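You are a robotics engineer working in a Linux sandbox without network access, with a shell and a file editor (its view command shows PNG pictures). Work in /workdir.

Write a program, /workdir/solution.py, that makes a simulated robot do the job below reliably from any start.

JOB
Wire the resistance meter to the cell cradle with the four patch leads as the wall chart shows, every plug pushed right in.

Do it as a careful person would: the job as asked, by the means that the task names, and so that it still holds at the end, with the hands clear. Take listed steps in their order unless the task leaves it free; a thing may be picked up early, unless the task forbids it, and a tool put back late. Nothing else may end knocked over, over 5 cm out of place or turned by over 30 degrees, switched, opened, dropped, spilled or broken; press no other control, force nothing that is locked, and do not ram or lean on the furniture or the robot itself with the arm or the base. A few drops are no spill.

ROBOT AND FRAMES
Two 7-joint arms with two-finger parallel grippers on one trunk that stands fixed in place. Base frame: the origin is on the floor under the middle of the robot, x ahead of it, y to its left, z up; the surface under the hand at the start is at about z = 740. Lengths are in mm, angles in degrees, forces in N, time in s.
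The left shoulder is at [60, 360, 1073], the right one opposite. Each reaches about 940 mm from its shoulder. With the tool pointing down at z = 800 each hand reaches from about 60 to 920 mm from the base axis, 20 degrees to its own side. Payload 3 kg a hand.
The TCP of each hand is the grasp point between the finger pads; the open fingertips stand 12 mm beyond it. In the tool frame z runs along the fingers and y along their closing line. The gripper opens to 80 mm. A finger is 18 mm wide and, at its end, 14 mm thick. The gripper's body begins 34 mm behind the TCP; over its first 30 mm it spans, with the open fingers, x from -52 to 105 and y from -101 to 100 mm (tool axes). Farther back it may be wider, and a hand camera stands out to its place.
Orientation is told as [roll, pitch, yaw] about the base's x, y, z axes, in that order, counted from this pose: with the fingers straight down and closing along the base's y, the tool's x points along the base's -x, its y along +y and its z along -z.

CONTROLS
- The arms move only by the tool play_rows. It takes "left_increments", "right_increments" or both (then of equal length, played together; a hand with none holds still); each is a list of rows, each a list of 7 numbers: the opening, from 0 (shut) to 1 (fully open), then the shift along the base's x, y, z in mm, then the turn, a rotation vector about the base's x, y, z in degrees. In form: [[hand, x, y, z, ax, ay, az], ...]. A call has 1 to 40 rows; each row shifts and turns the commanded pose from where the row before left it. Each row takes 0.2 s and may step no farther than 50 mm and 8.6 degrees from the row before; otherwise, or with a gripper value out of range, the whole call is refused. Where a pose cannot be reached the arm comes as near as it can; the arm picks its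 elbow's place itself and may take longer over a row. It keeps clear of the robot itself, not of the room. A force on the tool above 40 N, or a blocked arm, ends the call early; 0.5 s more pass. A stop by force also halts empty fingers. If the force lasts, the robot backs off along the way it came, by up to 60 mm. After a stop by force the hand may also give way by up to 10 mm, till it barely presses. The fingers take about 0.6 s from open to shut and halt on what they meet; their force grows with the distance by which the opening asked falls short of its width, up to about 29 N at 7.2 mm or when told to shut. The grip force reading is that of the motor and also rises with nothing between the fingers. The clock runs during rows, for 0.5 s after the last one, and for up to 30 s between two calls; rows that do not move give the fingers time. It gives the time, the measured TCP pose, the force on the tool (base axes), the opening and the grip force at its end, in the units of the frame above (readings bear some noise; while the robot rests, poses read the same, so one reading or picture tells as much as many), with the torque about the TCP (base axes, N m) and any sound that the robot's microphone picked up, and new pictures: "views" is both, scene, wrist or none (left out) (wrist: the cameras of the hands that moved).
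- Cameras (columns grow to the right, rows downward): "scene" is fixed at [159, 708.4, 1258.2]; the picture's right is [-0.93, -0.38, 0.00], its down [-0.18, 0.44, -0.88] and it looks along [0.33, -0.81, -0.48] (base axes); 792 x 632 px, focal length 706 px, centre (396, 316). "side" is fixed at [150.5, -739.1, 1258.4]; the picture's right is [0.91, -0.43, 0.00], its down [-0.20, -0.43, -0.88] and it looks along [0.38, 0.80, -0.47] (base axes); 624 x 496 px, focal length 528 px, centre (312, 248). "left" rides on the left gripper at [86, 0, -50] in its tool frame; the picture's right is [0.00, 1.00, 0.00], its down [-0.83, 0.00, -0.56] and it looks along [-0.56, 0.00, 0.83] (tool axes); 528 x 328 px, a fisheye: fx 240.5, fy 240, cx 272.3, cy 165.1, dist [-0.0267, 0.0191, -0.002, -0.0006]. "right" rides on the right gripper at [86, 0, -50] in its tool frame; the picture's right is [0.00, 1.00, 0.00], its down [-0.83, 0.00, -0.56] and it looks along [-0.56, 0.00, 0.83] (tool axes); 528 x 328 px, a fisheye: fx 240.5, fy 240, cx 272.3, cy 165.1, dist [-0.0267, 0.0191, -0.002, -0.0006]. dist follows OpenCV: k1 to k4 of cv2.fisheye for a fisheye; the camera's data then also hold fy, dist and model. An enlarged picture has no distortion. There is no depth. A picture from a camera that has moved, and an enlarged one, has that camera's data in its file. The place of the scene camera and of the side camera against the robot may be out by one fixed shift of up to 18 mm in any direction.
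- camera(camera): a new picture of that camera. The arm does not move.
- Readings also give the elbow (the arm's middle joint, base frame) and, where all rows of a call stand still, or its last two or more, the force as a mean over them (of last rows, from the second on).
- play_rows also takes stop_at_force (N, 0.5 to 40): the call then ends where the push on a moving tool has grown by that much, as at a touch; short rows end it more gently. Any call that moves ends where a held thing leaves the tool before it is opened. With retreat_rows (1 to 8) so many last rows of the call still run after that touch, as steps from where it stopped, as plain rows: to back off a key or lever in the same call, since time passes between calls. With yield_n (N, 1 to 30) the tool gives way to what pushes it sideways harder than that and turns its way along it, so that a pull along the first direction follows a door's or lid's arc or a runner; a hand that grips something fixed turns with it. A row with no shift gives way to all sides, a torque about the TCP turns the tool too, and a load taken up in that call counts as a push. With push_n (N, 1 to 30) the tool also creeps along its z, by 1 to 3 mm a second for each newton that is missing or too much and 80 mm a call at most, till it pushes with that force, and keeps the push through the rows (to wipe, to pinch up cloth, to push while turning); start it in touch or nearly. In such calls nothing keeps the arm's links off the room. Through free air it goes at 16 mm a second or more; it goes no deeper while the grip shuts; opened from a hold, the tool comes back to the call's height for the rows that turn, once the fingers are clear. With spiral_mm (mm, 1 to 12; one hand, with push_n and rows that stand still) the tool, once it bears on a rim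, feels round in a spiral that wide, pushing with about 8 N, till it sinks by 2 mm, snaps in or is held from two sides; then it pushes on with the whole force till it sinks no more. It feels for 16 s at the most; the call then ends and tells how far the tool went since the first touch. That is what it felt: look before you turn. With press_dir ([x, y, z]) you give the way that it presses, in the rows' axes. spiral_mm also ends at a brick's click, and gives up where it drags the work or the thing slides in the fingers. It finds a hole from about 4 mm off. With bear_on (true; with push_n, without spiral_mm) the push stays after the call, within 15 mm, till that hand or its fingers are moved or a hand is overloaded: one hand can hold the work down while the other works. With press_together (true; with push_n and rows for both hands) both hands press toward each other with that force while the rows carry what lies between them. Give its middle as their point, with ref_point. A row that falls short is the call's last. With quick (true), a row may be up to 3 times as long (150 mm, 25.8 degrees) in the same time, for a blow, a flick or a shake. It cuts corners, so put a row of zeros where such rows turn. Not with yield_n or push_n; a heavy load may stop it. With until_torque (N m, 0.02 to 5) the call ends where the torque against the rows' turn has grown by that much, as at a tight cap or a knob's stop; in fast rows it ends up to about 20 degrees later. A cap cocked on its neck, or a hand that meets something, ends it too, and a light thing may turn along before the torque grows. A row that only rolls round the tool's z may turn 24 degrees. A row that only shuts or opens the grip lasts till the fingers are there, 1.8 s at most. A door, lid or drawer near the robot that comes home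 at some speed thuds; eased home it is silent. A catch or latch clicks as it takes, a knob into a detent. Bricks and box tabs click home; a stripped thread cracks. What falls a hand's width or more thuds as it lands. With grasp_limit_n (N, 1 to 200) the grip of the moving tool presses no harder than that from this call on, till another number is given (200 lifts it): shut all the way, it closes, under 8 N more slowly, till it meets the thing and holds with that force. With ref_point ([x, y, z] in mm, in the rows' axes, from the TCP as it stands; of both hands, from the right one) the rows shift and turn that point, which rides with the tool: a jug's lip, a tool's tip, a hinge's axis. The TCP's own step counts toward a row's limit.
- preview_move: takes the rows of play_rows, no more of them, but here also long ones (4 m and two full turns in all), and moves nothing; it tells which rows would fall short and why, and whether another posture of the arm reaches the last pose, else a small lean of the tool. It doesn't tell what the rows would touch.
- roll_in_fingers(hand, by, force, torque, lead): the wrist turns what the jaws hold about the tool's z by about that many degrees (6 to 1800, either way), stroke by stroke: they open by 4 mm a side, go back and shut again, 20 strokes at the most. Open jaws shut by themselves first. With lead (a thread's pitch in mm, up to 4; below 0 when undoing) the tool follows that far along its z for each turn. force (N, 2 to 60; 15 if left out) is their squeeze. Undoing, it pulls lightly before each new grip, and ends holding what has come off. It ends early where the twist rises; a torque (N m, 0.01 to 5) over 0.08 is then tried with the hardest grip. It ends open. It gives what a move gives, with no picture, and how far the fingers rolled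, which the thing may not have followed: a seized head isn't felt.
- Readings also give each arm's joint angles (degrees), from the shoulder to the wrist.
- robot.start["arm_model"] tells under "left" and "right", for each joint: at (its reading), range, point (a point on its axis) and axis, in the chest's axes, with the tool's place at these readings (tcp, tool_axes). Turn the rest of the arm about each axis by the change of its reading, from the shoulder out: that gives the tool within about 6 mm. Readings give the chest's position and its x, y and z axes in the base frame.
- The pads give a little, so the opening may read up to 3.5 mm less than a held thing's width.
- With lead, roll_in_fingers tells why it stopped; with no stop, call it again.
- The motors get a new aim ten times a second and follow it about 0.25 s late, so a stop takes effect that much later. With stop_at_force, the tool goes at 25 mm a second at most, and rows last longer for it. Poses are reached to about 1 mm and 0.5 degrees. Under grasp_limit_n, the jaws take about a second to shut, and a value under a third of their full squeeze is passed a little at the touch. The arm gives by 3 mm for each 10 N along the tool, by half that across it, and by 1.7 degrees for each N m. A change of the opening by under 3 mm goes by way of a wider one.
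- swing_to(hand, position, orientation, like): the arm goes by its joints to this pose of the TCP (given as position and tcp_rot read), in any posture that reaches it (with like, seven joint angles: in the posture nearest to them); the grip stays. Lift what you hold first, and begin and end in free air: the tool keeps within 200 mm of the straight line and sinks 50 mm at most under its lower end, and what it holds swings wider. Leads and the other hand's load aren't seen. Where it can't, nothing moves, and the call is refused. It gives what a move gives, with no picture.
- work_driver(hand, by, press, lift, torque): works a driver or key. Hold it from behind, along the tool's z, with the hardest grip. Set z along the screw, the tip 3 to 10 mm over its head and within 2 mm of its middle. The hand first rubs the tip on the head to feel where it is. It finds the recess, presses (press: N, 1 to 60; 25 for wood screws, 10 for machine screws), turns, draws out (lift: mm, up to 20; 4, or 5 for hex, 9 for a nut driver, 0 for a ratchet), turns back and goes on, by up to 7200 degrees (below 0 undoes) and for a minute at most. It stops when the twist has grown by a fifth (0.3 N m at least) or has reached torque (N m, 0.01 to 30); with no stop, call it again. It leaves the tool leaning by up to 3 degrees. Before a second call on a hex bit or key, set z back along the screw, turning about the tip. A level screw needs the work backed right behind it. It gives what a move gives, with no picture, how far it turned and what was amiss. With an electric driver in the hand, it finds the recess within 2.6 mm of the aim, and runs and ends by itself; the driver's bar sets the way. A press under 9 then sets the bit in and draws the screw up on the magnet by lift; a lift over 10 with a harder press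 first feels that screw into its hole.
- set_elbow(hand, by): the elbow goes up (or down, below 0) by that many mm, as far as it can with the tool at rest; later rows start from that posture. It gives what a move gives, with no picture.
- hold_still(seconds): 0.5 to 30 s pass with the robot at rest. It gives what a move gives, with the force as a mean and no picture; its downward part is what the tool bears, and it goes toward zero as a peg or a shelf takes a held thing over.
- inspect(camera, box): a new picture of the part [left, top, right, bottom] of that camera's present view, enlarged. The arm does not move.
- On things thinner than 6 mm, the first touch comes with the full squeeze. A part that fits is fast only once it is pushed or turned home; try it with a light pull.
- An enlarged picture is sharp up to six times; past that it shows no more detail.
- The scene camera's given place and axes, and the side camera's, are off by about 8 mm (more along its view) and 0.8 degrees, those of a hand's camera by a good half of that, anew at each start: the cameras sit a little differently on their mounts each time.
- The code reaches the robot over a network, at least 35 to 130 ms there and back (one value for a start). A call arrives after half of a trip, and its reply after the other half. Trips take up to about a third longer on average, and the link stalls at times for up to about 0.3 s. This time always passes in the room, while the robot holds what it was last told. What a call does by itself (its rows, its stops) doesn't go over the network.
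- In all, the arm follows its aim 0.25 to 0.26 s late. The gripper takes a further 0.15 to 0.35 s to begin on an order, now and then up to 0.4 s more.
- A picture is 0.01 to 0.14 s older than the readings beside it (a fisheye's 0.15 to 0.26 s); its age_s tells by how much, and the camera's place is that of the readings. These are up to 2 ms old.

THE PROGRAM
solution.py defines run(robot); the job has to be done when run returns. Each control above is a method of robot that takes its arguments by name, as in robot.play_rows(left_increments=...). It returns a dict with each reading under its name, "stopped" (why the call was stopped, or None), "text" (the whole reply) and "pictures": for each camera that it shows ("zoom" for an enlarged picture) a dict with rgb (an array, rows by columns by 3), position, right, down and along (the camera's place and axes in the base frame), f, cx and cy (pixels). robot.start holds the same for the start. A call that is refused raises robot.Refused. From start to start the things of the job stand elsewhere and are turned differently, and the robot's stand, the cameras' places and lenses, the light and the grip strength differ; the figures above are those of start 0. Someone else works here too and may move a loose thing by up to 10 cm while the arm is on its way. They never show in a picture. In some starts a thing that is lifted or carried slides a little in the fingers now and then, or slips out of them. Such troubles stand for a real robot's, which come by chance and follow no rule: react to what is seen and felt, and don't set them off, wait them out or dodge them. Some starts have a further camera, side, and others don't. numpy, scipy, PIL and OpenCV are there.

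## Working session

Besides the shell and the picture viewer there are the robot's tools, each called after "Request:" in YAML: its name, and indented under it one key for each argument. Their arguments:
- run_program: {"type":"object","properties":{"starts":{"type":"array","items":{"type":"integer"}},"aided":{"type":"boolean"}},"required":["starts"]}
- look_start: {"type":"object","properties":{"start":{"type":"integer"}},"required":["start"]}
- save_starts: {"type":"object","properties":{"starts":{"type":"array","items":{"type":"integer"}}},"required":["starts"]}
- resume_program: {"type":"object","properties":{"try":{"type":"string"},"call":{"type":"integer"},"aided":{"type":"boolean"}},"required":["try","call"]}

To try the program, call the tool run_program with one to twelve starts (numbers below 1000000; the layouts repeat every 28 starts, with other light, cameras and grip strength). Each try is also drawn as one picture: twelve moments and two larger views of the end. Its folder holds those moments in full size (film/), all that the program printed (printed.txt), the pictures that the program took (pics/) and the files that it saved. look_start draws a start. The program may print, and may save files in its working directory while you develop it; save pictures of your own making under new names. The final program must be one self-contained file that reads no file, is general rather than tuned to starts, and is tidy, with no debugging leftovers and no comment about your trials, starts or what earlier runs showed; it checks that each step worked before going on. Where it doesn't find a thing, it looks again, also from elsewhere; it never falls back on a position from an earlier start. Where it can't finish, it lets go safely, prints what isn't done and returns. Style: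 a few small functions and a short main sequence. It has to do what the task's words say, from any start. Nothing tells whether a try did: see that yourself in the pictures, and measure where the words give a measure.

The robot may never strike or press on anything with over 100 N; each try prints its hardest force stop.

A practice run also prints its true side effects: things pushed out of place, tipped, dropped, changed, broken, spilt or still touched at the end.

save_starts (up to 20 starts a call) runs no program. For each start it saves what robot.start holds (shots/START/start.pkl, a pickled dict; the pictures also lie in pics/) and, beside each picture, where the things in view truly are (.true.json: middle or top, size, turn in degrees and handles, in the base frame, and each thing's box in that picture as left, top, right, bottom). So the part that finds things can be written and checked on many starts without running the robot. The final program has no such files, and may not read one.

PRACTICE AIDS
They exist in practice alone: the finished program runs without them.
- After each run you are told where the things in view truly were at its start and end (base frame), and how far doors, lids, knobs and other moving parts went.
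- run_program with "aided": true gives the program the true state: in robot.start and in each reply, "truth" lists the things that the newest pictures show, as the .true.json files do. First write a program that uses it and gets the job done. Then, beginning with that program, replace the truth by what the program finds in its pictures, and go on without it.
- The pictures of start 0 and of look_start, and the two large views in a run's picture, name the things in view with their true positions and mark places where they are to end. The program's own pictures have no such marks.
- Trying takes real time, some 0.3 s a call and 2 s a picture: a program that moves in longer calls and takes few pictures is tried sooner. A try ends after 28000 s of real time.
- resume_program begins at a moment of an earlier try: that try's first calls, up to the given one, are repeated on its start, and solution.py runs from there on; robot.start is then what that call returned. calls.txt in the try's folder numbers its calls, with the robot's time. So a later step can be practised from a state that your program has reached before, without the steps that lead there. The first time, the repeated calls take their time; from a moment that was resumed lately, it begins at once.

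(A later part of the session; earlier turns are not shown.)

```bash
cd /workdir; ls; ls runs; ls runs/009_start0 runs/009_start0/pics | head -100; cat runs/009_start0/log.txt | cut -c1-260 | head -120
```

```text
dev
pics
runs
shots
solution.py
start0
002_start8
003_start0
004_start0
005_start0
006_start0
007_start14
007_start17
008_start17
008_start8
009_start0
runs/009_start0:
calls.txt
film
film.png
log.pkl
log.txt
pics
printed.txt
solution.py

runs/009_start0/pics:
000_left.json
000_left.png
000_right.json
000_right.png
000_scene.json
000_scene.png
000_side.json
000_side.png
005_left.json
005_left.png
006_zoom.json
006_zoom.png
007_right.json
007_right.png
008_zoom.json
008_zoom.png
009_zoom.json
009_zoom.png
010_zoom.json
010_zoom.png
023_left.json
023_left.png
024_zoom.json
024_zoom.png
026_left.json
026_left.png
027_zoom.json
027_zoom.png
030_left.json
030_left.png
031_zoom.json
031_zoom.png
033_left.json
033_left.png
034_zoom.json
034_zoom.png
036_left.json
036_left.png
037_zoom.json
037_zoom.png
042_right.json
042_right.png
043_zoom.json
043_zoom.png
046_right.json
046_right.png
047_zoom.json
047_zoom.png
049_right.json
049_right.png
050_zoom.json
050_zoom.png
053_right.json
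053_right.png
054_zoom.json
054_zoom.png
056_right.json
056_right.png
057_zoom.json
057_zoom.png
063_left.json
063_left.png
064_zoom.json
064_zoom.png
068_zoom.json
068_zoom.png
070_zoom.json
070_zoom.png
072_scene.json
072_scene.png
074_scene.json
074_scene.png
075_zoom.json
075_zoom.png
077_right.json
077_right.png
078_side.json
078_side.png
081_right.json
081_right.png
082_side.json
082_side.png
084_right.json
084_right.png
085_side.json
085_side.png
088_right.json
088_right.png
089_side.json
left [ 420.  170. 1000.    0.   34.] err [-0.2  0.3 -0.1] F [-0.68, -0.22, -0.27] gap 80.1 q [  21  -27    4  166  -51   15 -108] 
right [ 420. -170. 1000.    0.   34.] err [-0.6 -0.2 -0.4] F [-0.22, 0.17, -0.3] gap 80.1 q [  20  -27    5  166  -50   15 -109] 
[280, 312, 756, 90, 34] {'stopped': None, 'text': 'every row is in reach', 'every row is in reach': '', 'pictures': {}}
[280, 312, 810, 90, 34] {'stopped': None, 'text': 'every row is in reach', 'every row is in reach': '', 'pictures': {}}
[280, 380, 756, 90, 34] {'stopped': None, 'text': 'every row is in reach', 'every row is in reach': '', 'pictures': {}}
[200, 380, 900, 90, 0] {'stopped': None, 'text': 'left hand would fall short: row 2, 3, 4 (row 2: joint 2, 4 at its end (1 is at the shoulder); short by 9.0 mm and 2.0 degrees; no clear posture reaches the last pose from here; it does with the tool turned by [
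[430, 200, 756, -90, 34] {'stopped': None, 'text': 'every row is in reach', 'every row is in reach': '', 'pictures': {}}
[430, 200, 756, 270, 34] {'stopped': None, 'text': 'every row is in reach', 'every row is in reach': '', 'pictures': {}}
[450, -350, 756, -90, 34] {'stopped': None, 'text': 'left hand would fall short: row 2, 3 (row 2: the arm would meet the other arm; short by 99.0 mm and 15.0 degrees; no clear posture reaches the last pose from here; it does with the tool turned by [-11.0, -9.
[465, -234, 795, 0, 34] {'stopped': None, 'text': 'left hand would fall short: row 2, 3 (row 2: the arm would meet the other arm; short by 82.0 mm and 0.0 degrees; another posture of the arm reaches the last pose)', 'left hand would fall short': 'row 2, 3 (row
[350, -100, 1300, 90, 34] {'stopped': None, 'text': 'every row is in reach', 'every row is in reach': '', 'pictures': {}}
right [ 420. -330. 1000.  -40.   34.] err [-2.3 -0.3 -0.8] F [0.34, -0.39, -0.21] gap 80.1 q [  6 -36   4 170 -48  32 -92] 
left [395.  70. 850.   0.  34.] err [1.3 1.  1.5] F [0.06, -0.04, -0.43] gap 80.1 q [  10    8   30  149 -100   25  -47] 
left [415. -20. 830.  35.  45.] err [ 0.5  0.3 -1.8] F [0.16, 0.03, 0.06] gap 80.1 q [ 27  30  33 126 -74  65 -32] 
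left [385. 150. 860. -30.  25.] err [1.6 0.2 0. ] F [0.26, 0.15, -0.11] gap 80.1 q [  -1    6   23  149 -138   -2  -51] 
left [425.  70. 800.   0.  34.] err [0.  0.7 1.7] F [0.37, -0.22, -0.09] gap 80.1 q [  11   21   27  142 -111   29  -40] 
left [455.  70. 880.   0.  55.] err [1.  0.6 0.6] F [0.29, 0.11, 0.24] gap 80.1 q [  14    9   29  147 -119   42  -30] 
left [ 420.   70. 1000.    0.   34.] err [-0.5  1.5  0.8] F [-0.02, 0.01, 0.48] gap 80.1 q [ 22 -17  18 154 -48  22 -97] 
left [ 420.  330. 1000.   40.   34.] err [-1.2  0.3  1.7] F [0.09, 0.46, 0.02] gap 80.1 q [  7 -36   3 170 -48  32 -92] 
right [ 395. -180.  850.    0.   34.] err [-2.5  0.1 -0.5] F [-0.15, 0.12, -0.39] gap 80.1 q [  -1    1   26  157 -123   17  -34] 
right [415. -90. 830. -35.  45.] err [-1.4 -0.9 -1.1] F [0.12, 0.35, -0.18] gap 80.1 q [ 12  19  37 143 -82  56 -28] 
right [ 385. -260.  860.   30.   25.] err [-0.1 -1.7 -0.8] F [-0.04, -0.4, 0.21] gap 80.1 q [ -85   16   81  158 -136    1  -81] 
right [ 425. -180.  800.    0.   34.] err [ 0.  -0.1  1.2] F [0.48, 0.04, -0.32] gap 80.1 q [ -52   39   68  155 -129   47  -55] 
right [ 455. -180.  880.    0.   55.] err [-0.1  0.1 -0.3] F [-0.1, -0.04, 0.55] gap 80.1 q [ -65   31   88  160 -138   56  -43] 
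right [ 420. -180. 1000.    0.   34.] err [-1.1 -0.6 -2.2] F [0.0, 0.1, 0.42] gap 80.1 q [-98  47 124 163 -87  51 -90] 
right [ 420. -330. 1000.  -40.   34.] err [-0.7  0.  -0.9] F [-0.07, -0.4, -0.04] gap 80.1 q [-117   53  130  166  -80   69  -74] 
left [466.3 290.  890.   92.   34. ] err [-0.3 -1.3  0.2] F [-0.08, 0.05, -0.21] gap 23.8 q [  1   4  20 144 -41  55 -36] 
left [466.3 290.  806.   92.   34. ] err [ 0.9 -1.1  0.8] F [0.11, 0.56, 0.01] gap 23.8 q [  2  18  16 141 -52  49 -25] 
left [466.3 290.  756.   92.   34. ] err [-0.1  0.4  0.2] F [0.08, -0.17, -0.42] gap 23.8 q [  2  27  15 138 -60  47 -18] 
left [466.3 290.  756.   92.   34. ] err [-0.1  0.4  0.2] F [0.08, 0.01, 0.1] gap 10.8 q [  2  27  15 138 -60  47 -18] 
left [466.3 290.  816.   92.   34. ] err [0.3 1.1 0.2] F [-0.35, -0.11, 0.38] gap 10.8 q [  0  17  18 142 -52  50 -26] 
left [ 450.  330. 1000.   92.   34.] err [-0.9  0.3 -0.3] F [-0.25, 0.3, 0.45] gap 10.8 q [ -1 -16  18 148 -31  63 -54] 
left [ 450.  300. 1300.   92.   34.] err [ 0.2 -0.5  0.8] F [-0.22, 0.33, 0.09] gap 10.5 q [  2 -22  18 110 -25 103 -73] 
left [ 400. -200. 1300.   92.   34.] err [1.230e+01 1.339e+02 1.000e-01] F [0.0, 0.3, -0.4] gap 10.5 q [ 50  41  34  24 -49 147 -41] 
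left [ 400. -190. 1230.   92.   34.] err [ 13.  134.8  -0.5] F [0.14, -0.07, -0.38] gap 10.5 q [ 26  24  45  67 -32 126 -27] 
left [ 400. -100. 1150.   92.   34.] err [ 13.1 134.8   0.8] F [-0.06, 0.33, -0.31] gap 10.5 q [ 10   4  43 103 -22 103 -34] 
left [ 400.   60. 1030.   92.   34.] err [ 13.7 133.9   0.6] F [-0.02, 0.01, -0.75] gap 10.5 q [  4 -14  32 138 -20  76 -45] 
left [400. 200. 850.  92.  34.] err [ 11.6 135.6   0.9] F [0.44, -0.11, -0.49] gap 10.5 q [ -8   2  22 155 -50  46 -31] 
```

```bash
cd /workdir; cat dev/base2.py; cat dev/e7.py; cat dev/mont.py
```

```text
import numpy as np, cv2, pickle, time
from scipy.spatial.transform import Rotation as Rot
R0=np.diag([-1.,1,-1])
def ori(r,p,y): return Rot.from_euler('xyz',[r,p,y],degrees=True).as_matrix()@R0
def axes(psi,th): return ori(0,th,psi-180)
def dirn(a): return np.array([np.cos(np.radians(a)),np.sin(np.radians(a)),0])
LOG=open('log.txt','w')
def say(*a): print(*a,file=LOG,flush=True)
class Bot:
    def __init__(s,robot):
        s.r=robot; s.last=robot.start; s.log=[]
        s.grip={h:(1 if s.last[h+'_finger_gap']>20 else 0) for h in('left','right')}
        s.cmd={}
        for h,c in(('left',70),('right',-70)):
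            r=s.last[h+'_tcp_rot']; s.cmd[h]=np.array([*s.last[h+'_position'],(r[2]+180-c+180)%360-180+c,r[1]])
    def rows(s,h,q,step=40,astep=8,frm=None,n=None):
        a=s.cmd[h] if frm is None else frm; q=np.array(q,float)
        n=n or int(max(1,np.ceil(np.linalg.norm(q[:3]-a[:3])/step),np.ceil(np.hypot(*(q[3:]-a[3:]))/astep)))
        P=np.linspace(a,q,n+1)
        return [[s.grip[h],*map(float,v[:3]-u[:3]),*map(float,Rot.from_matrix(axes(*v[3:])@axes(*u[3:]).T).as_rotvec(degrees=True))] for u,v in zip(P,P[1:])]
    def move(s,h,*qs,g=None,step=40,astep=8,settle=2,**k):
        if g is not None: s.grip[h]=g
        rows=[]; a=s.cmd[h]
        for q in qs:
            q=np.array(list(q)+list(a[len(q):]),float); rows+=s.rows(h,q,step,astep,a); a=q
        rows+=[[s.grip[h],0,0,0,0,0,0]]*settle
        for i in range(0,len(rows),40):
            s.last=s.r.play_rows(**{h+'_increments':rows[i:i+40]},**k)
            if s.last['stopped']:
                say('STOP',s.last['stopped'][:110]); r=s.last[h+'_tcp_rot']
                a=np.array([*s.last[h+'_position'],a[3]+(r[2]+180-a[3]+180)%360-180,r[1]]); break
        s.cmd[h]=a
        l=s.last
        say(h,np.round(a,1),'err',np.round(np.array(l[h+'_position'])-a[:3],1),'F',l.get(h+'_mean force',l[h+'_wrist_force']),'gap',l[h+'_finger_gap'],'q',np.round(l[h+'_joint angles']).astype(int),[x for x in l['text'].split('\n') if 'heard' in x] or '')
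        return s.last
    def by(s,h,d,**k): 
        q=s.cmd[h].copy(); q[:len(d)]+=d; return s.move(h,q,**k)
    def cam(s,c,tag=''):
        r=s.r.camera(camera=c); s.log.append((tag,c,r,s.last)); return r
    def zoom(s,c,box,tag=''):
        r=s.r.inspect(camera=c,box=[int(b) for b in box]); s.log.append((tag,c,r,s.last)); return r
    def save(s,name='log.pkl'): pickle.dump(s.log,open(name,'wb'))
    def pick(s,h,c,a,th=34):
        g=np.array(c,float)-dirn(a)*8; g[2]=740+12*np.cos(np.radians(th))+9*np.sin(np.radians(th))+1
        s.move(h,[g[0],g[1],890,a,th],g=.3); s.move(h,g+[0,0,50],step=15); s.cam(h,'hover'); s.zoom(h,[192,110,352,270],'hover')
        s.move(h,g,step=10,stop_at_force=6); s.by(h,[0,0,0],g=0,settle=0); s.zoom(h,[207,165,337,295],'closed')
def thing(t,name): return [x for x in t if x['name']==name]
def run(robot):
    b=Bot(robot); T=robot.start['truth']
    m=np.array(thing(T,'resistance meter')[0]['centre'])
    b.move('left',[420,170,1000,0,34]); b.move('right',[420,-170,1000,0,34])
    for h in('left','right'):
        b.cam(h,'over'); b.zoom(h,[112,10,432,230],'over')
    b.zoom('scene',[0,0,400,320]); b.zoom('side',[300,0,624,250])
    for q in([280,312,756,90,34],[280,312,810,90,34],[280,380,756,90,34],[200,380,900,90,0],[430,200,756,-90,34],[430,200,756,270,34],[450,-350,756,-90,34],[465,-234,795,0,34],[350,-100,1300,90,34]):
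        a=b.cmd['left']; rows=b.rows('left',q,step=200,astep=30)
        r=robot.preview_move(left_increments=rows); say(q,{k:v for k,v in r.items() if k!='truth'})
    for h,y in(('left',m[1]),('right',m[1]-250)):
        b.move('right' if h=='left' else 'left',[420,-330 if h=='left' else 330,1000,-40 if h=='left' else 40,34])
        s=1 if h=='left' else -1
        for q in([m[0]-190,y,850,0,34],[m[0]-170,y-s*90,830,s*35,45],[m[0]-200,y+s*80,860,-s*30,25],[m[0]-160,y,800,0,34],[m[0]-130,y,880,0,55]):
            b.move(h,q,settle=3); b.cam(h,'cal'); b.zoom(h,[132,0,412,170],'cal')
        b.move(h,[420,y,1000,0,34])
    b.move('right',[420,-330,1000,-40,34])
    pl=max(thing(T,'blue banana plug'),key=lambda p:p['centre'][1])
    b.pick('left',pl['centre'],pl['yaw']+90)
    b.by('left',[0,0,60],step=20); b.zoom('left',[207,165,337,295],'held')
    b.move('left',[450,330,1000]); b.cam('scene'); b.move('left',[450,300,1300],step=25); b.cam('scene'); b.zoom('left',[207,165,337,295],'held')
    b.move('left',[400,-200,1300],step=25); 
    for i in range(3): b.cam('right','hang'); b.cam('side'); robot.hold_still(seconds=.6)
    b.move('left',[400,-190,1230],step=15); b.cam('right','lay'); b.cam('side')
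    b.move('left',[400,-100,1150],step=15); b.cam('right','lay'); b.cam('side')
    b.move('left',[400,60,1030],step=15); b.cam('right','lay'); b.cam('side')
    b.move('left',[400,200,850],step=15); b.cam('right','lay'); b.cam('side'); b.zoom('left',[207,165,337,295],'held')
    b.save()
import sys,cv2,numpy as np
out=sys.argv[1]; cols=int(sys.argv[2]); fs=sys.argv[3:]
ims=[cv2.imread(f) for f in fs]
H=max(i.shape[0] for i in ims);W=max(i.shape[1] for i in ims)
rows=(len(ims)+cols-1)//cols
M=np.zeros((H*rows,W*cols,3),np.uint8)
for k,(i,f) in enumerate(zip(ims,fs)):
    r,c=divmod(k,cols); i=i.copy(); cv2.putText(i,f.split('/')[-1][:-4],(3,14),0,.5,(0,255,0),1); M[r*H:r*H+i.shape[0],c*W:c*W+i.shape[1]]=i
cv2.imwrite(out,M)
```

```bash
cd /workdir/runs/009_start0/pics; python3 ../../../dev/mont.py /tmp/m1.png 2 005_left.png 007_right.png 023_left.png 042_right.png 030_left.png 049_right.png; python3 ../../../dev/mont.py /tmp/m2.png 3 074_scene.png 078_side.png 082_side.png 085_side.png 089_side.png 092_side.png; ls | tail -12
```

```text
093_side.json
093_side.png
095_right.json
095_right.png
096_side.json
096_side.png
099_right.json
099_right.png
100_side.json
100_side.png
101_zoom.json
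101_zoom.png[ WARN:0@0.077] global loadsave.cpp:275 findDecoder imread_('092_side.png'): can't open/read file: check file path/integrity
Traceback (most recent call last):
  File "/workdir/runs/009_start0/pics/../../../dev/mont.py", line 4, in <module>
    H=max(i.shape[0] for i in ims);W=max(i.shape[1] for i in ims)
  File "/workdir/runs/009_start0/pics/../../../dev/mont.py", line 4, in <genexpr>
    H=max(i.shape[0] for i in ims);W=max(i.shape[1] for i in ims)
          ^^^^^^^
AttributeError: 'NoneType' object has no attribute 'shape'
```

View /tmp/m1.png

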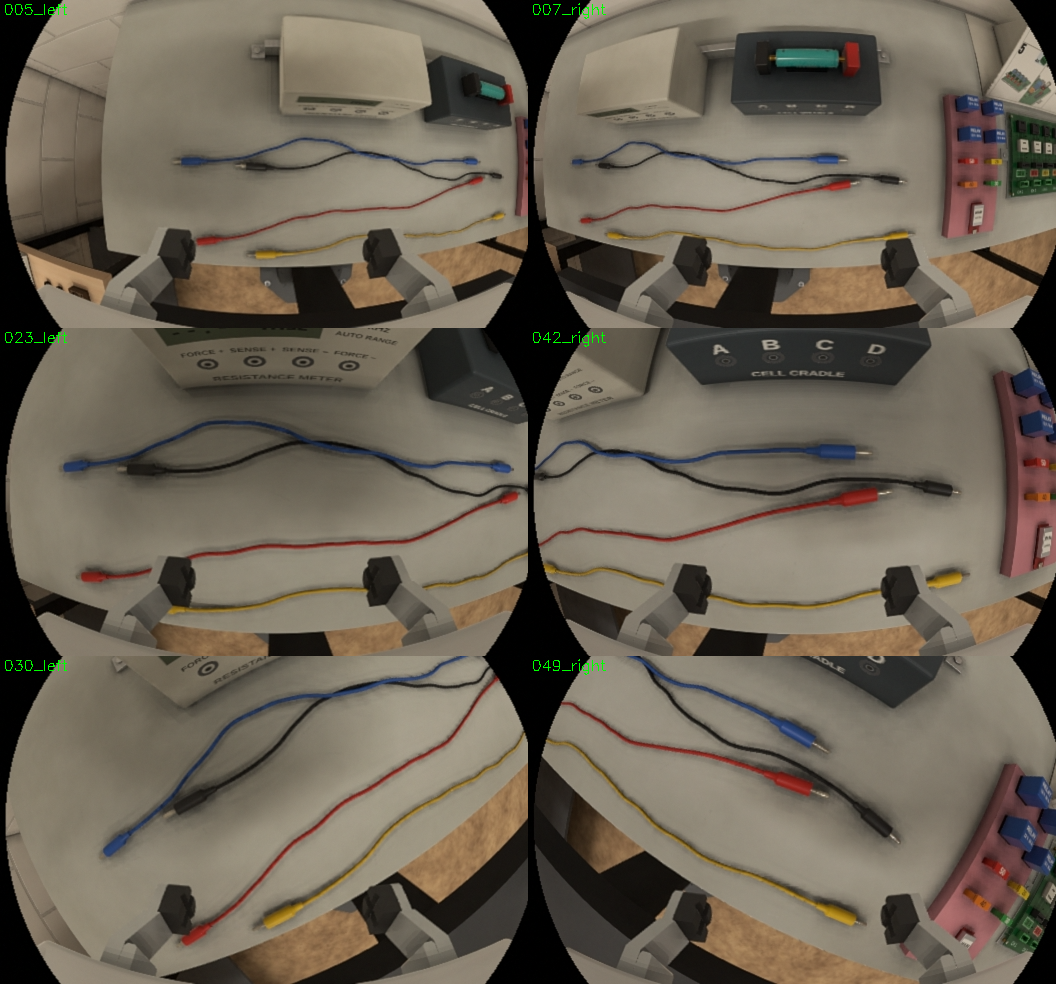

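```bash
cd /workdir/runs/009_start0/pics; python3 ../../../dev/mont.py /tmp/m2.png 3 078_side.png 085_side.png 089_side.png 093_side.png 096_side.png 100_side.png; python3 -c "
import cv2;i=cv2.imread('/tmp/m2.png');cv2.imwrite('/tmp/m2.png',cv2.resize(i,None,fx=.75,fy=.75,interpolation=cv2.INTER_AREA))"
```

```text
(no output)
```

View /tmp/m2.png

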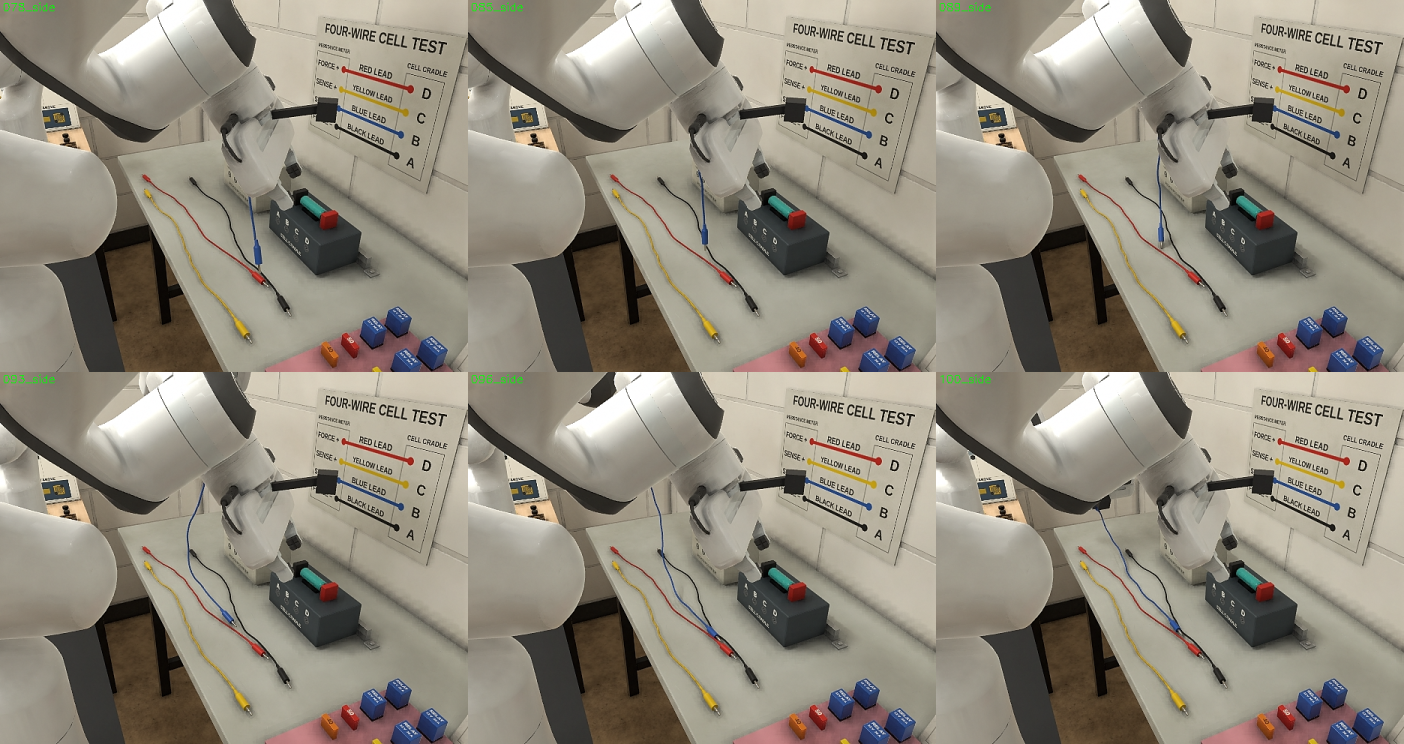

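```bash
cd /workdir; ls dev; python3 -c "
import json
t=json.load(open('shots/8/pics/000_scene.true.json'))
t=t if isinstance(t,list) else t.get('things',t)
for x in t: print(json.dumps(x)[:260])
"; python3 - <<'E'
import pickle
s=pickle.load(open('/workdir/shots/8/start.pkl','rb'))
print(s.keys()); print({k:v for k,v in s['pictures']['left'].items() if k!='rgb'}); print(s['arm_model']['left'])
E
```

```text
base.py
base2.py
e1.py
e2.py
e3.py
e4.py
e5.py
e6.py
e7.py
mont.py
{"name": "red patch lead", "centre": [400.0, 70.0, 742.0], "corners": [[382.0, -162.0, 746.0], [382.0, -162.0, 746.0], [414.0, 301.0, 746.0], [414.0, 301.0, 746.0]], "top_z": 746.0, "box": [343, 301, 385, 461]}
{"name": "red banana plug", "centre": [416.0, 328.0, 746.0], "size": [12.0, 12.0, 54.0], "yaw": -4.0, "tilt": 90, "foot_top_z": [738.0, 753.0], "box": [338, 289, 346, 303]}
{"name": "red banana plug", "centre": [380.0, -189.0, 746.0], "size": [12.0, 12.0, 54.0], "yaw": -4.0, "tilt": 90, "foot_top_z": [738.0, 753.0], "box": [381, 461, 395, 495]}
{"name": "yellow patch lead", "centre": [281.0, 56.0, 742.0], "corners": [[275.0, -177.0, 746.0], [275.0, -177.0, 746.0], [283.0, 287.0, 746.0], [283.0, 287.0, 746.0]], "top_z": 746.0, "box": [269, 312, 296, 483]}
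{"name": "yellow banana plug", "centre": [283.0, 314.0, 746.0], "size": [12.0, 12.0, 54.0], "yaw": -1.0, "tilt": 90, "foot_top_z": [738.0, 753.0], "box": [265, 299, 273, 313]}
{"name": "yellow banana plug", "centre": [275.0, -204.0, 746.0], "size": [12.0, 12.0, 54.0], "yaw": -1.0, "tilt": 90, "foot_top_z": [738.0, 753.0], "box": [290, 483, 303, 521]}
{"name": "blue patch lead", "centre": [467.0, -24.0, 742.0], "corners": [[436.0, 206.0, 746.0], [493.0, -255.0, 745.0], [493.0, -255.0, 745.0], [436.0, 206.0, 746.0]], "top_z": 746.0, "box": [366, 323, 502, 499]}
{"name": "blue banana plug", "centre": [433.0, 232.0, 746.0], "size": [12.0, 12.0, 54.0], "yaw": 7.0, "tilt": 90, "foot_top_z": [738.0, 753.0], "box": [356, 310, 368, 325]}
{"name": "blue banana plug", "centre": [496.0, -281.0, 746.0], "size": [12.0, 12.0, 54.0], "yaw": 14.0, "tilt": 92, "foot_top_z": [738.0, 755.0], "box": [500, 498, 529, 535]}
{"name": "black patch lead", "centre": [349.0, -38.0, 742.0], "corners": [[343.0, 193.0, 746.0], [352.0, -271.0, 746.0], [352.0, -271.0, 746.0], [343.0, 193.0, 746.0]], "top_z": 746.0, "box": [311, 332, 380, 531]}
{"name": "black banana plug", "centre": [342.0, 220.0, 746.0], "size": [12.0, 12.0, 54.0], "yaw": 1.0, "tilt": 90, "foot_top_z": [738.0, 753.0], "box": [305, 318, 314, 334]}
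{"name": "black banana plug", "centre": [352.0, -297.0, 746.0], "size": [12.0, 12.0, 54.0], "yaw": 1.0, "tilt": 90, "foot_top_z": [738.0, 753.0], "box": [376, 530, 395, 575]}
{"name": "cell cradle", "centre": [502.0, -118.0, 795.0], "size": [184.0, 100.0, 110.0], "yaw": -81.0, "tilt": 0, "foot_top_z": [740.0, 851.0], "box": [404, 335, 548, 482]}
{"name": "resistance meter", "centre": [535.0, 120.0, 797.0], "size": [184.0, 100.0, 115.0], "yaw": -90.0, "tilt": 0, "foot_top_z": [740.0, 855.0], "box": [394, 254, 492, 356]}
{"name": "blue relay", "centre": [513.0, -393.0, 773.0], "size": [28.0, 22.0, 42.0], "yaw": -90.0, "tilt": 0, "foot_top_z": [752.0, 794.0], "box": [565, 546, 606, 601]}
{"name": "blue relay", "centre": [463.0, -393.0, 773.0], "size": [28.0, 22.0, 42.0], "yaw": -90.0, "tilt": 0, "foot_top_z": [752.0, 794.0], "box": [514, 557, 553, 613]}
dict_keys(['stopped', 'text', 't', 'left_position', 'left_tcp_rot', 'left_wrist_force', 'left_torque', 'left_finger_gap', 'left_finger_force', 'left_joint angles', 'left_elbow', 'right_position', 'right_tcp_rot', 'right_wrist_force', 'right_torque', 'right_finger_gap', 'right_finger_force', 'right_joint angles', 'right_elbow', 'chest position', 'chest axes', 'pictures', 'arm_model'])
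{'position': array([ 461.7,  303.8, 1189. ]), 'right': array([ 7.0e-04,  1.0e+00, -1.1e-03]), 'down': array([8.271e-01, 1.000e-04, 5.621e-01]), 'along': array([ 0.5621, -0.0013, -0.8271]), 'f': 240.5, 'cx': 272.3, 'cy': 165.1, 'fy': 240.0, 'dist': array([-0.0267,  0.0191, -0.002 , -0.0006]), 'model': 'fisheye', 'age_s': 0.172}
{'at': [1.96, -12.3, 4.33, 122.23, 0.98, 70.04, 5.86], 'range': [[-164.0, 164.0], [-99.0, 99.0], [-164.0, 164.0], [6.0, 174.0], [-164.0, 164.0], [-33.0, 179.0], [-209.0, 119.0]], 'point': [[60.0, 360.0, 0.0], [60.0, 360.0, 0.0], [-7.3, 362.3, 308.7], [72.8, 353.3, 326.3], [459.7, 312.2, 272.7], [459.7, 312.2, 272.7], [547.3, 303.2, 165.7]], 'axis': [[0.0, 0.0, -1.0], [0.0342, 0.9994, 0.0], [0.2129, -0.0073, -0.977], [0.1079, 0.994, 0.0161], [-0.935, 0.096, 0.3414], [0.1021, 0.9948, 0.0], [0.0001, 0.0, 1.0]], 'slides': [False, False, False, False, False, False, False], 'tcp': [547.3, 303.2, 65.7], 'tool_axes': [[-1.0, -0.0001, 0.0001], [-0.0001, 1.0, 0.0], [-0.0001, 0.0, -1.0]]}
```

```bash
cd /workdir; cat > dev/truth.py <<'E'
import json,glob,numpy as np
def load(k):
    out={}
    for f in sorted(glob.glob(f'/workdir/shots/{k}/pics/*.true.json')):
        t=json.load(open(f)); t=t if isinstance(t,list) else t.get('things',t)
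        for x in t: out[(x['name'],tuple(x['centre']))]=x
    return list(out.values())
E
cat > dev/lay.py <<'E'
import cv2,numpy as np,sys
from truth import load
C=dict(red=(0,0,230),yellow=(0,190,230),blue=(230,80,0),black=(0,0,0))
tiles=[]
for k in range(20):
    T=load(k); im=np.full((190,360,3),235,np.uint8)
    m=[x for x in T if x['name']=='resistance meter'][0]['centre']
    P=lambda p:(int((m[1]+330-p[1])*.4),int((m[0]+70-p[0])*.4))
    for x in T:
        n=x['name']; c=np.array(x['centre'][:2])
        if n in('resistance meter','cell cradle'):
            a=np.radians(x['yaw']); u=np.array([np.cos(a),np.sin(a)]); v=np.array([-u[1],u[0]])
            cv2.fillPoly(im,[np.array([P(c+u*i*90+v*j*50) for i,j in((1,1),(1,-1),(-1,-1),(-1,1))])],(170,170,170))
        if 'relay' in n or 'fuse' in n: cv2.circle(im,P(c),4,(200,150,255),-1)
    for x in T:
        n=x['name']; c=np.array(x['centre'][:2])
        if 'plug' in n:
            a=np.radians(x['yaw']+90); u=np.array([np.cos(a),np.sin(a)])
            cv2.line(im,P(c-27*u),P(c+27*u),C[n.split()[0]],4)
        if 'lead' in n:
            q=np.array(x['corners']); cv2.polylines(im,[np.array([P(p) for p in q])],True,C[n.split()[0]],1)
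    cv2.putText(im,f'{k} m={m[0]:.0f},{m[1]:.0f}',(2,12),0,.4,(0,120,0),1); cv2.rectangle(im,(0,0),(359,189),(0,0,0))
    tiles.append(im)
cv2.imwrite('/tmp/lay.png',np.vstack([np.hstack(tiles[i:i+4]) for i in range(0,20,4)]))
E
cd dev; python3 lay.py
```

```text
Traceback (most recent call last):
  File "/workdir/dev/lay.py", line 7, in <module>
    m=[x for x in T if x['name']=='resistance meter'][0]['centre']
      ~~~~~~~~~~~~~~~~~~~~~~~~~~~~~~~~~~~~~~~~~~~~~~~^^^
IndexError: list index out of range
```

View /tmp/lay.png

```text
The path /tmp/lay.png does not exist. Please provide a valid path.
```

```bash
cd /workdir/dev; python3 -c "
from truth import load
for k in range(20):
    T=load(k); n=[x['name'] for x in T]; print(k,len(T),'resistance meter' in n,'cell cradle' in n,sum('plug' in x for x in n), end=' | ')
"; sed -i "s/m=\[x for x in T if x\['name'\]=='resistance meter'\]\[0\]\['centre'\]/m=([x['centre'] for x in T if x['name']=='resistance meter']+[np.array([x for x in T if x['name']=='cell cradle'][0]['centre'])+[0,250,0]])[0]/" lay.py; python3 lay.py
```

```text
0 16 True True 8 | 1 16 True True 8 | 2 16 True True 8 | 3 16 True True 8 | 4 16 True True 8 | 5 16 True True 8 | 6 16 True True 8 | 7 16 True True 8 | 8 16 True True 8 | 9 16 True True 8 | 10 16 True True 8 | 11 16 False True 8 | 12 15 True True 8 | 13 16 True True 8 | 14 16 True True 8 | 15 16 False True 8 | 16 16 True True 8 | 17 16 True True 8 | 18 16 True False 8 | 19 16 True True 8 | Traceback (most recent call last):
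  File "/workdir/dev/lay.py", line 7, in <module>
    m=([x['centre'] for x in T if x['name']=='resistance meter']+[np.array([x for x in T if x['name']=='cell cradle'][0]['centre'])+[0,250,0]])[0]
                                                                           ~~~~~~~~~~~~~~~~~~~~~~~~~~~~~~~~~~~~~~~~~~^^^
IndexError: list index out of range
```

View /tmp/lay.png

```text
The path /tmp/lay.png does not exist. Please provide a valid path.
```

```bash
cd /workdir/dev; python3 - <<'E'
s=open('lay.py').read().split('\n')
s[6]="    m=[x['centre'] for x in T if x['name']=='resistance meter'] or [np.array(x['centre'])+[0,250,0] for x in T if x['name']=='cell cradle']; m=m[0]"
open('lay.py','w').write('\n'.join(s))
E
python3 lay.py
```

```text
(no output)
```

View /tmp/lay.png

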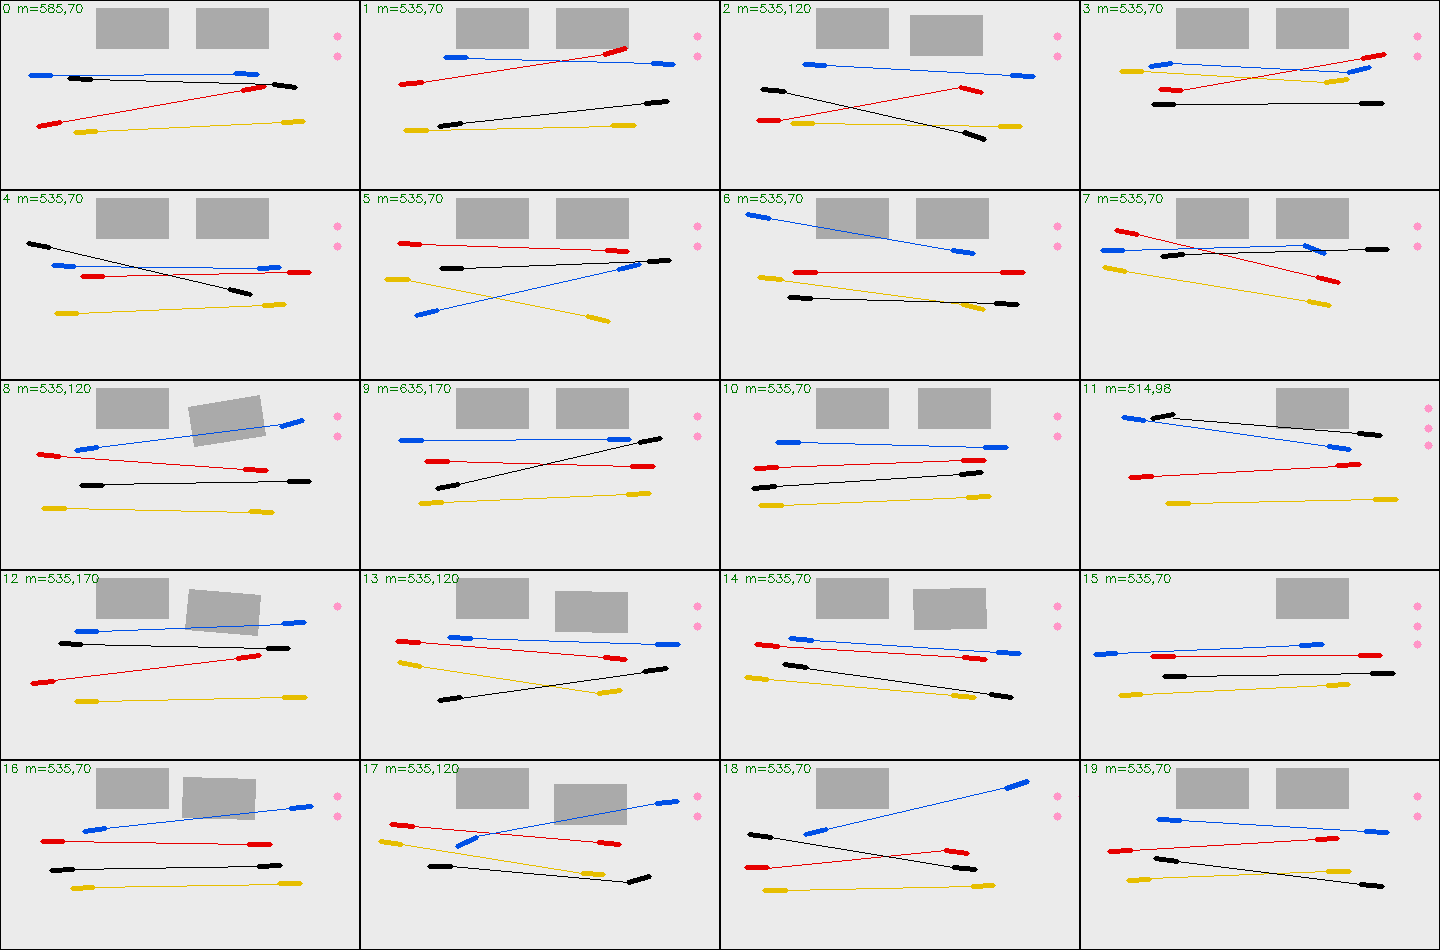

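```bash
cd /workdir/runs/009_start0/pics; python3 ../../../dev/mont.py /tmp/m1.png 3 008_zoom.png 024_zoom.png 043_zoom.png 047_zoom.png 054_zoom.png 057_zoom.png; python3 -c "
import cv2,json
for f in ['008','024','043','064','070']: print(cv2.imread(f+'_zoom.png').shape, open(f+'_zoom.json').read()[:400].replace('\n','').replace('  ',''))"
```

```text
(528, 528, 3) {"position": [463.1, -170.2, 1089.4], "right": [0.001, -1.0, -0.001], "down": [-1.0, -0.001, 0.0048], "along": [-0.0048, 0.001, -1.0], "f": 270.3, "cx": 264.6, "cy": 347.1, "age_s": 0.203}
(528, 528, 3) {"position": [440.5, 69.7, 941.5], "right": [-0.0018, -1.0, -0.0017], "down": [-1.0, 0.0017, 0.0063], "along": [-0.0063, 0.0017, -1.0], "f": 317.1, "cx": 264.6, "cy": 416.2, "age_s": 0.204}
(528, 528, 3) {"position": [436.0, -179.7, 939.5], "right": [-0.0006, -1.0, 0.0006], "down": [-1.0, 0.0006, 0.0041], "along": [-0.0041, -0.0006, -1.0], "f": 317.1, "cx": 264.6, "cy": 416.2, "age_s": 0.21}
(528, 528, 3) {"position": [466.4, 330.7, 897.0], "right": [0.9994, 0.0355, -0.0001], "down": [0.0355, -0.9994, 0.0017], "along": [-0.0, -0.0016, -1.0], "f": 706.5, "cx": 265.0, "cy": 176.5, "age_s": 0.192}
(528, 528, 3) {"position": [465.6, 333.3, 906.3], "right": [0.9994, 0.0352, 0.0], "down": [0.0352, -0.9994, 0.0015], "along": [0.0001, -0.0014, -1.0], "f": 844.4, "cx": 265.3, "cy": 0.3, "age_s": 0.204}
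```

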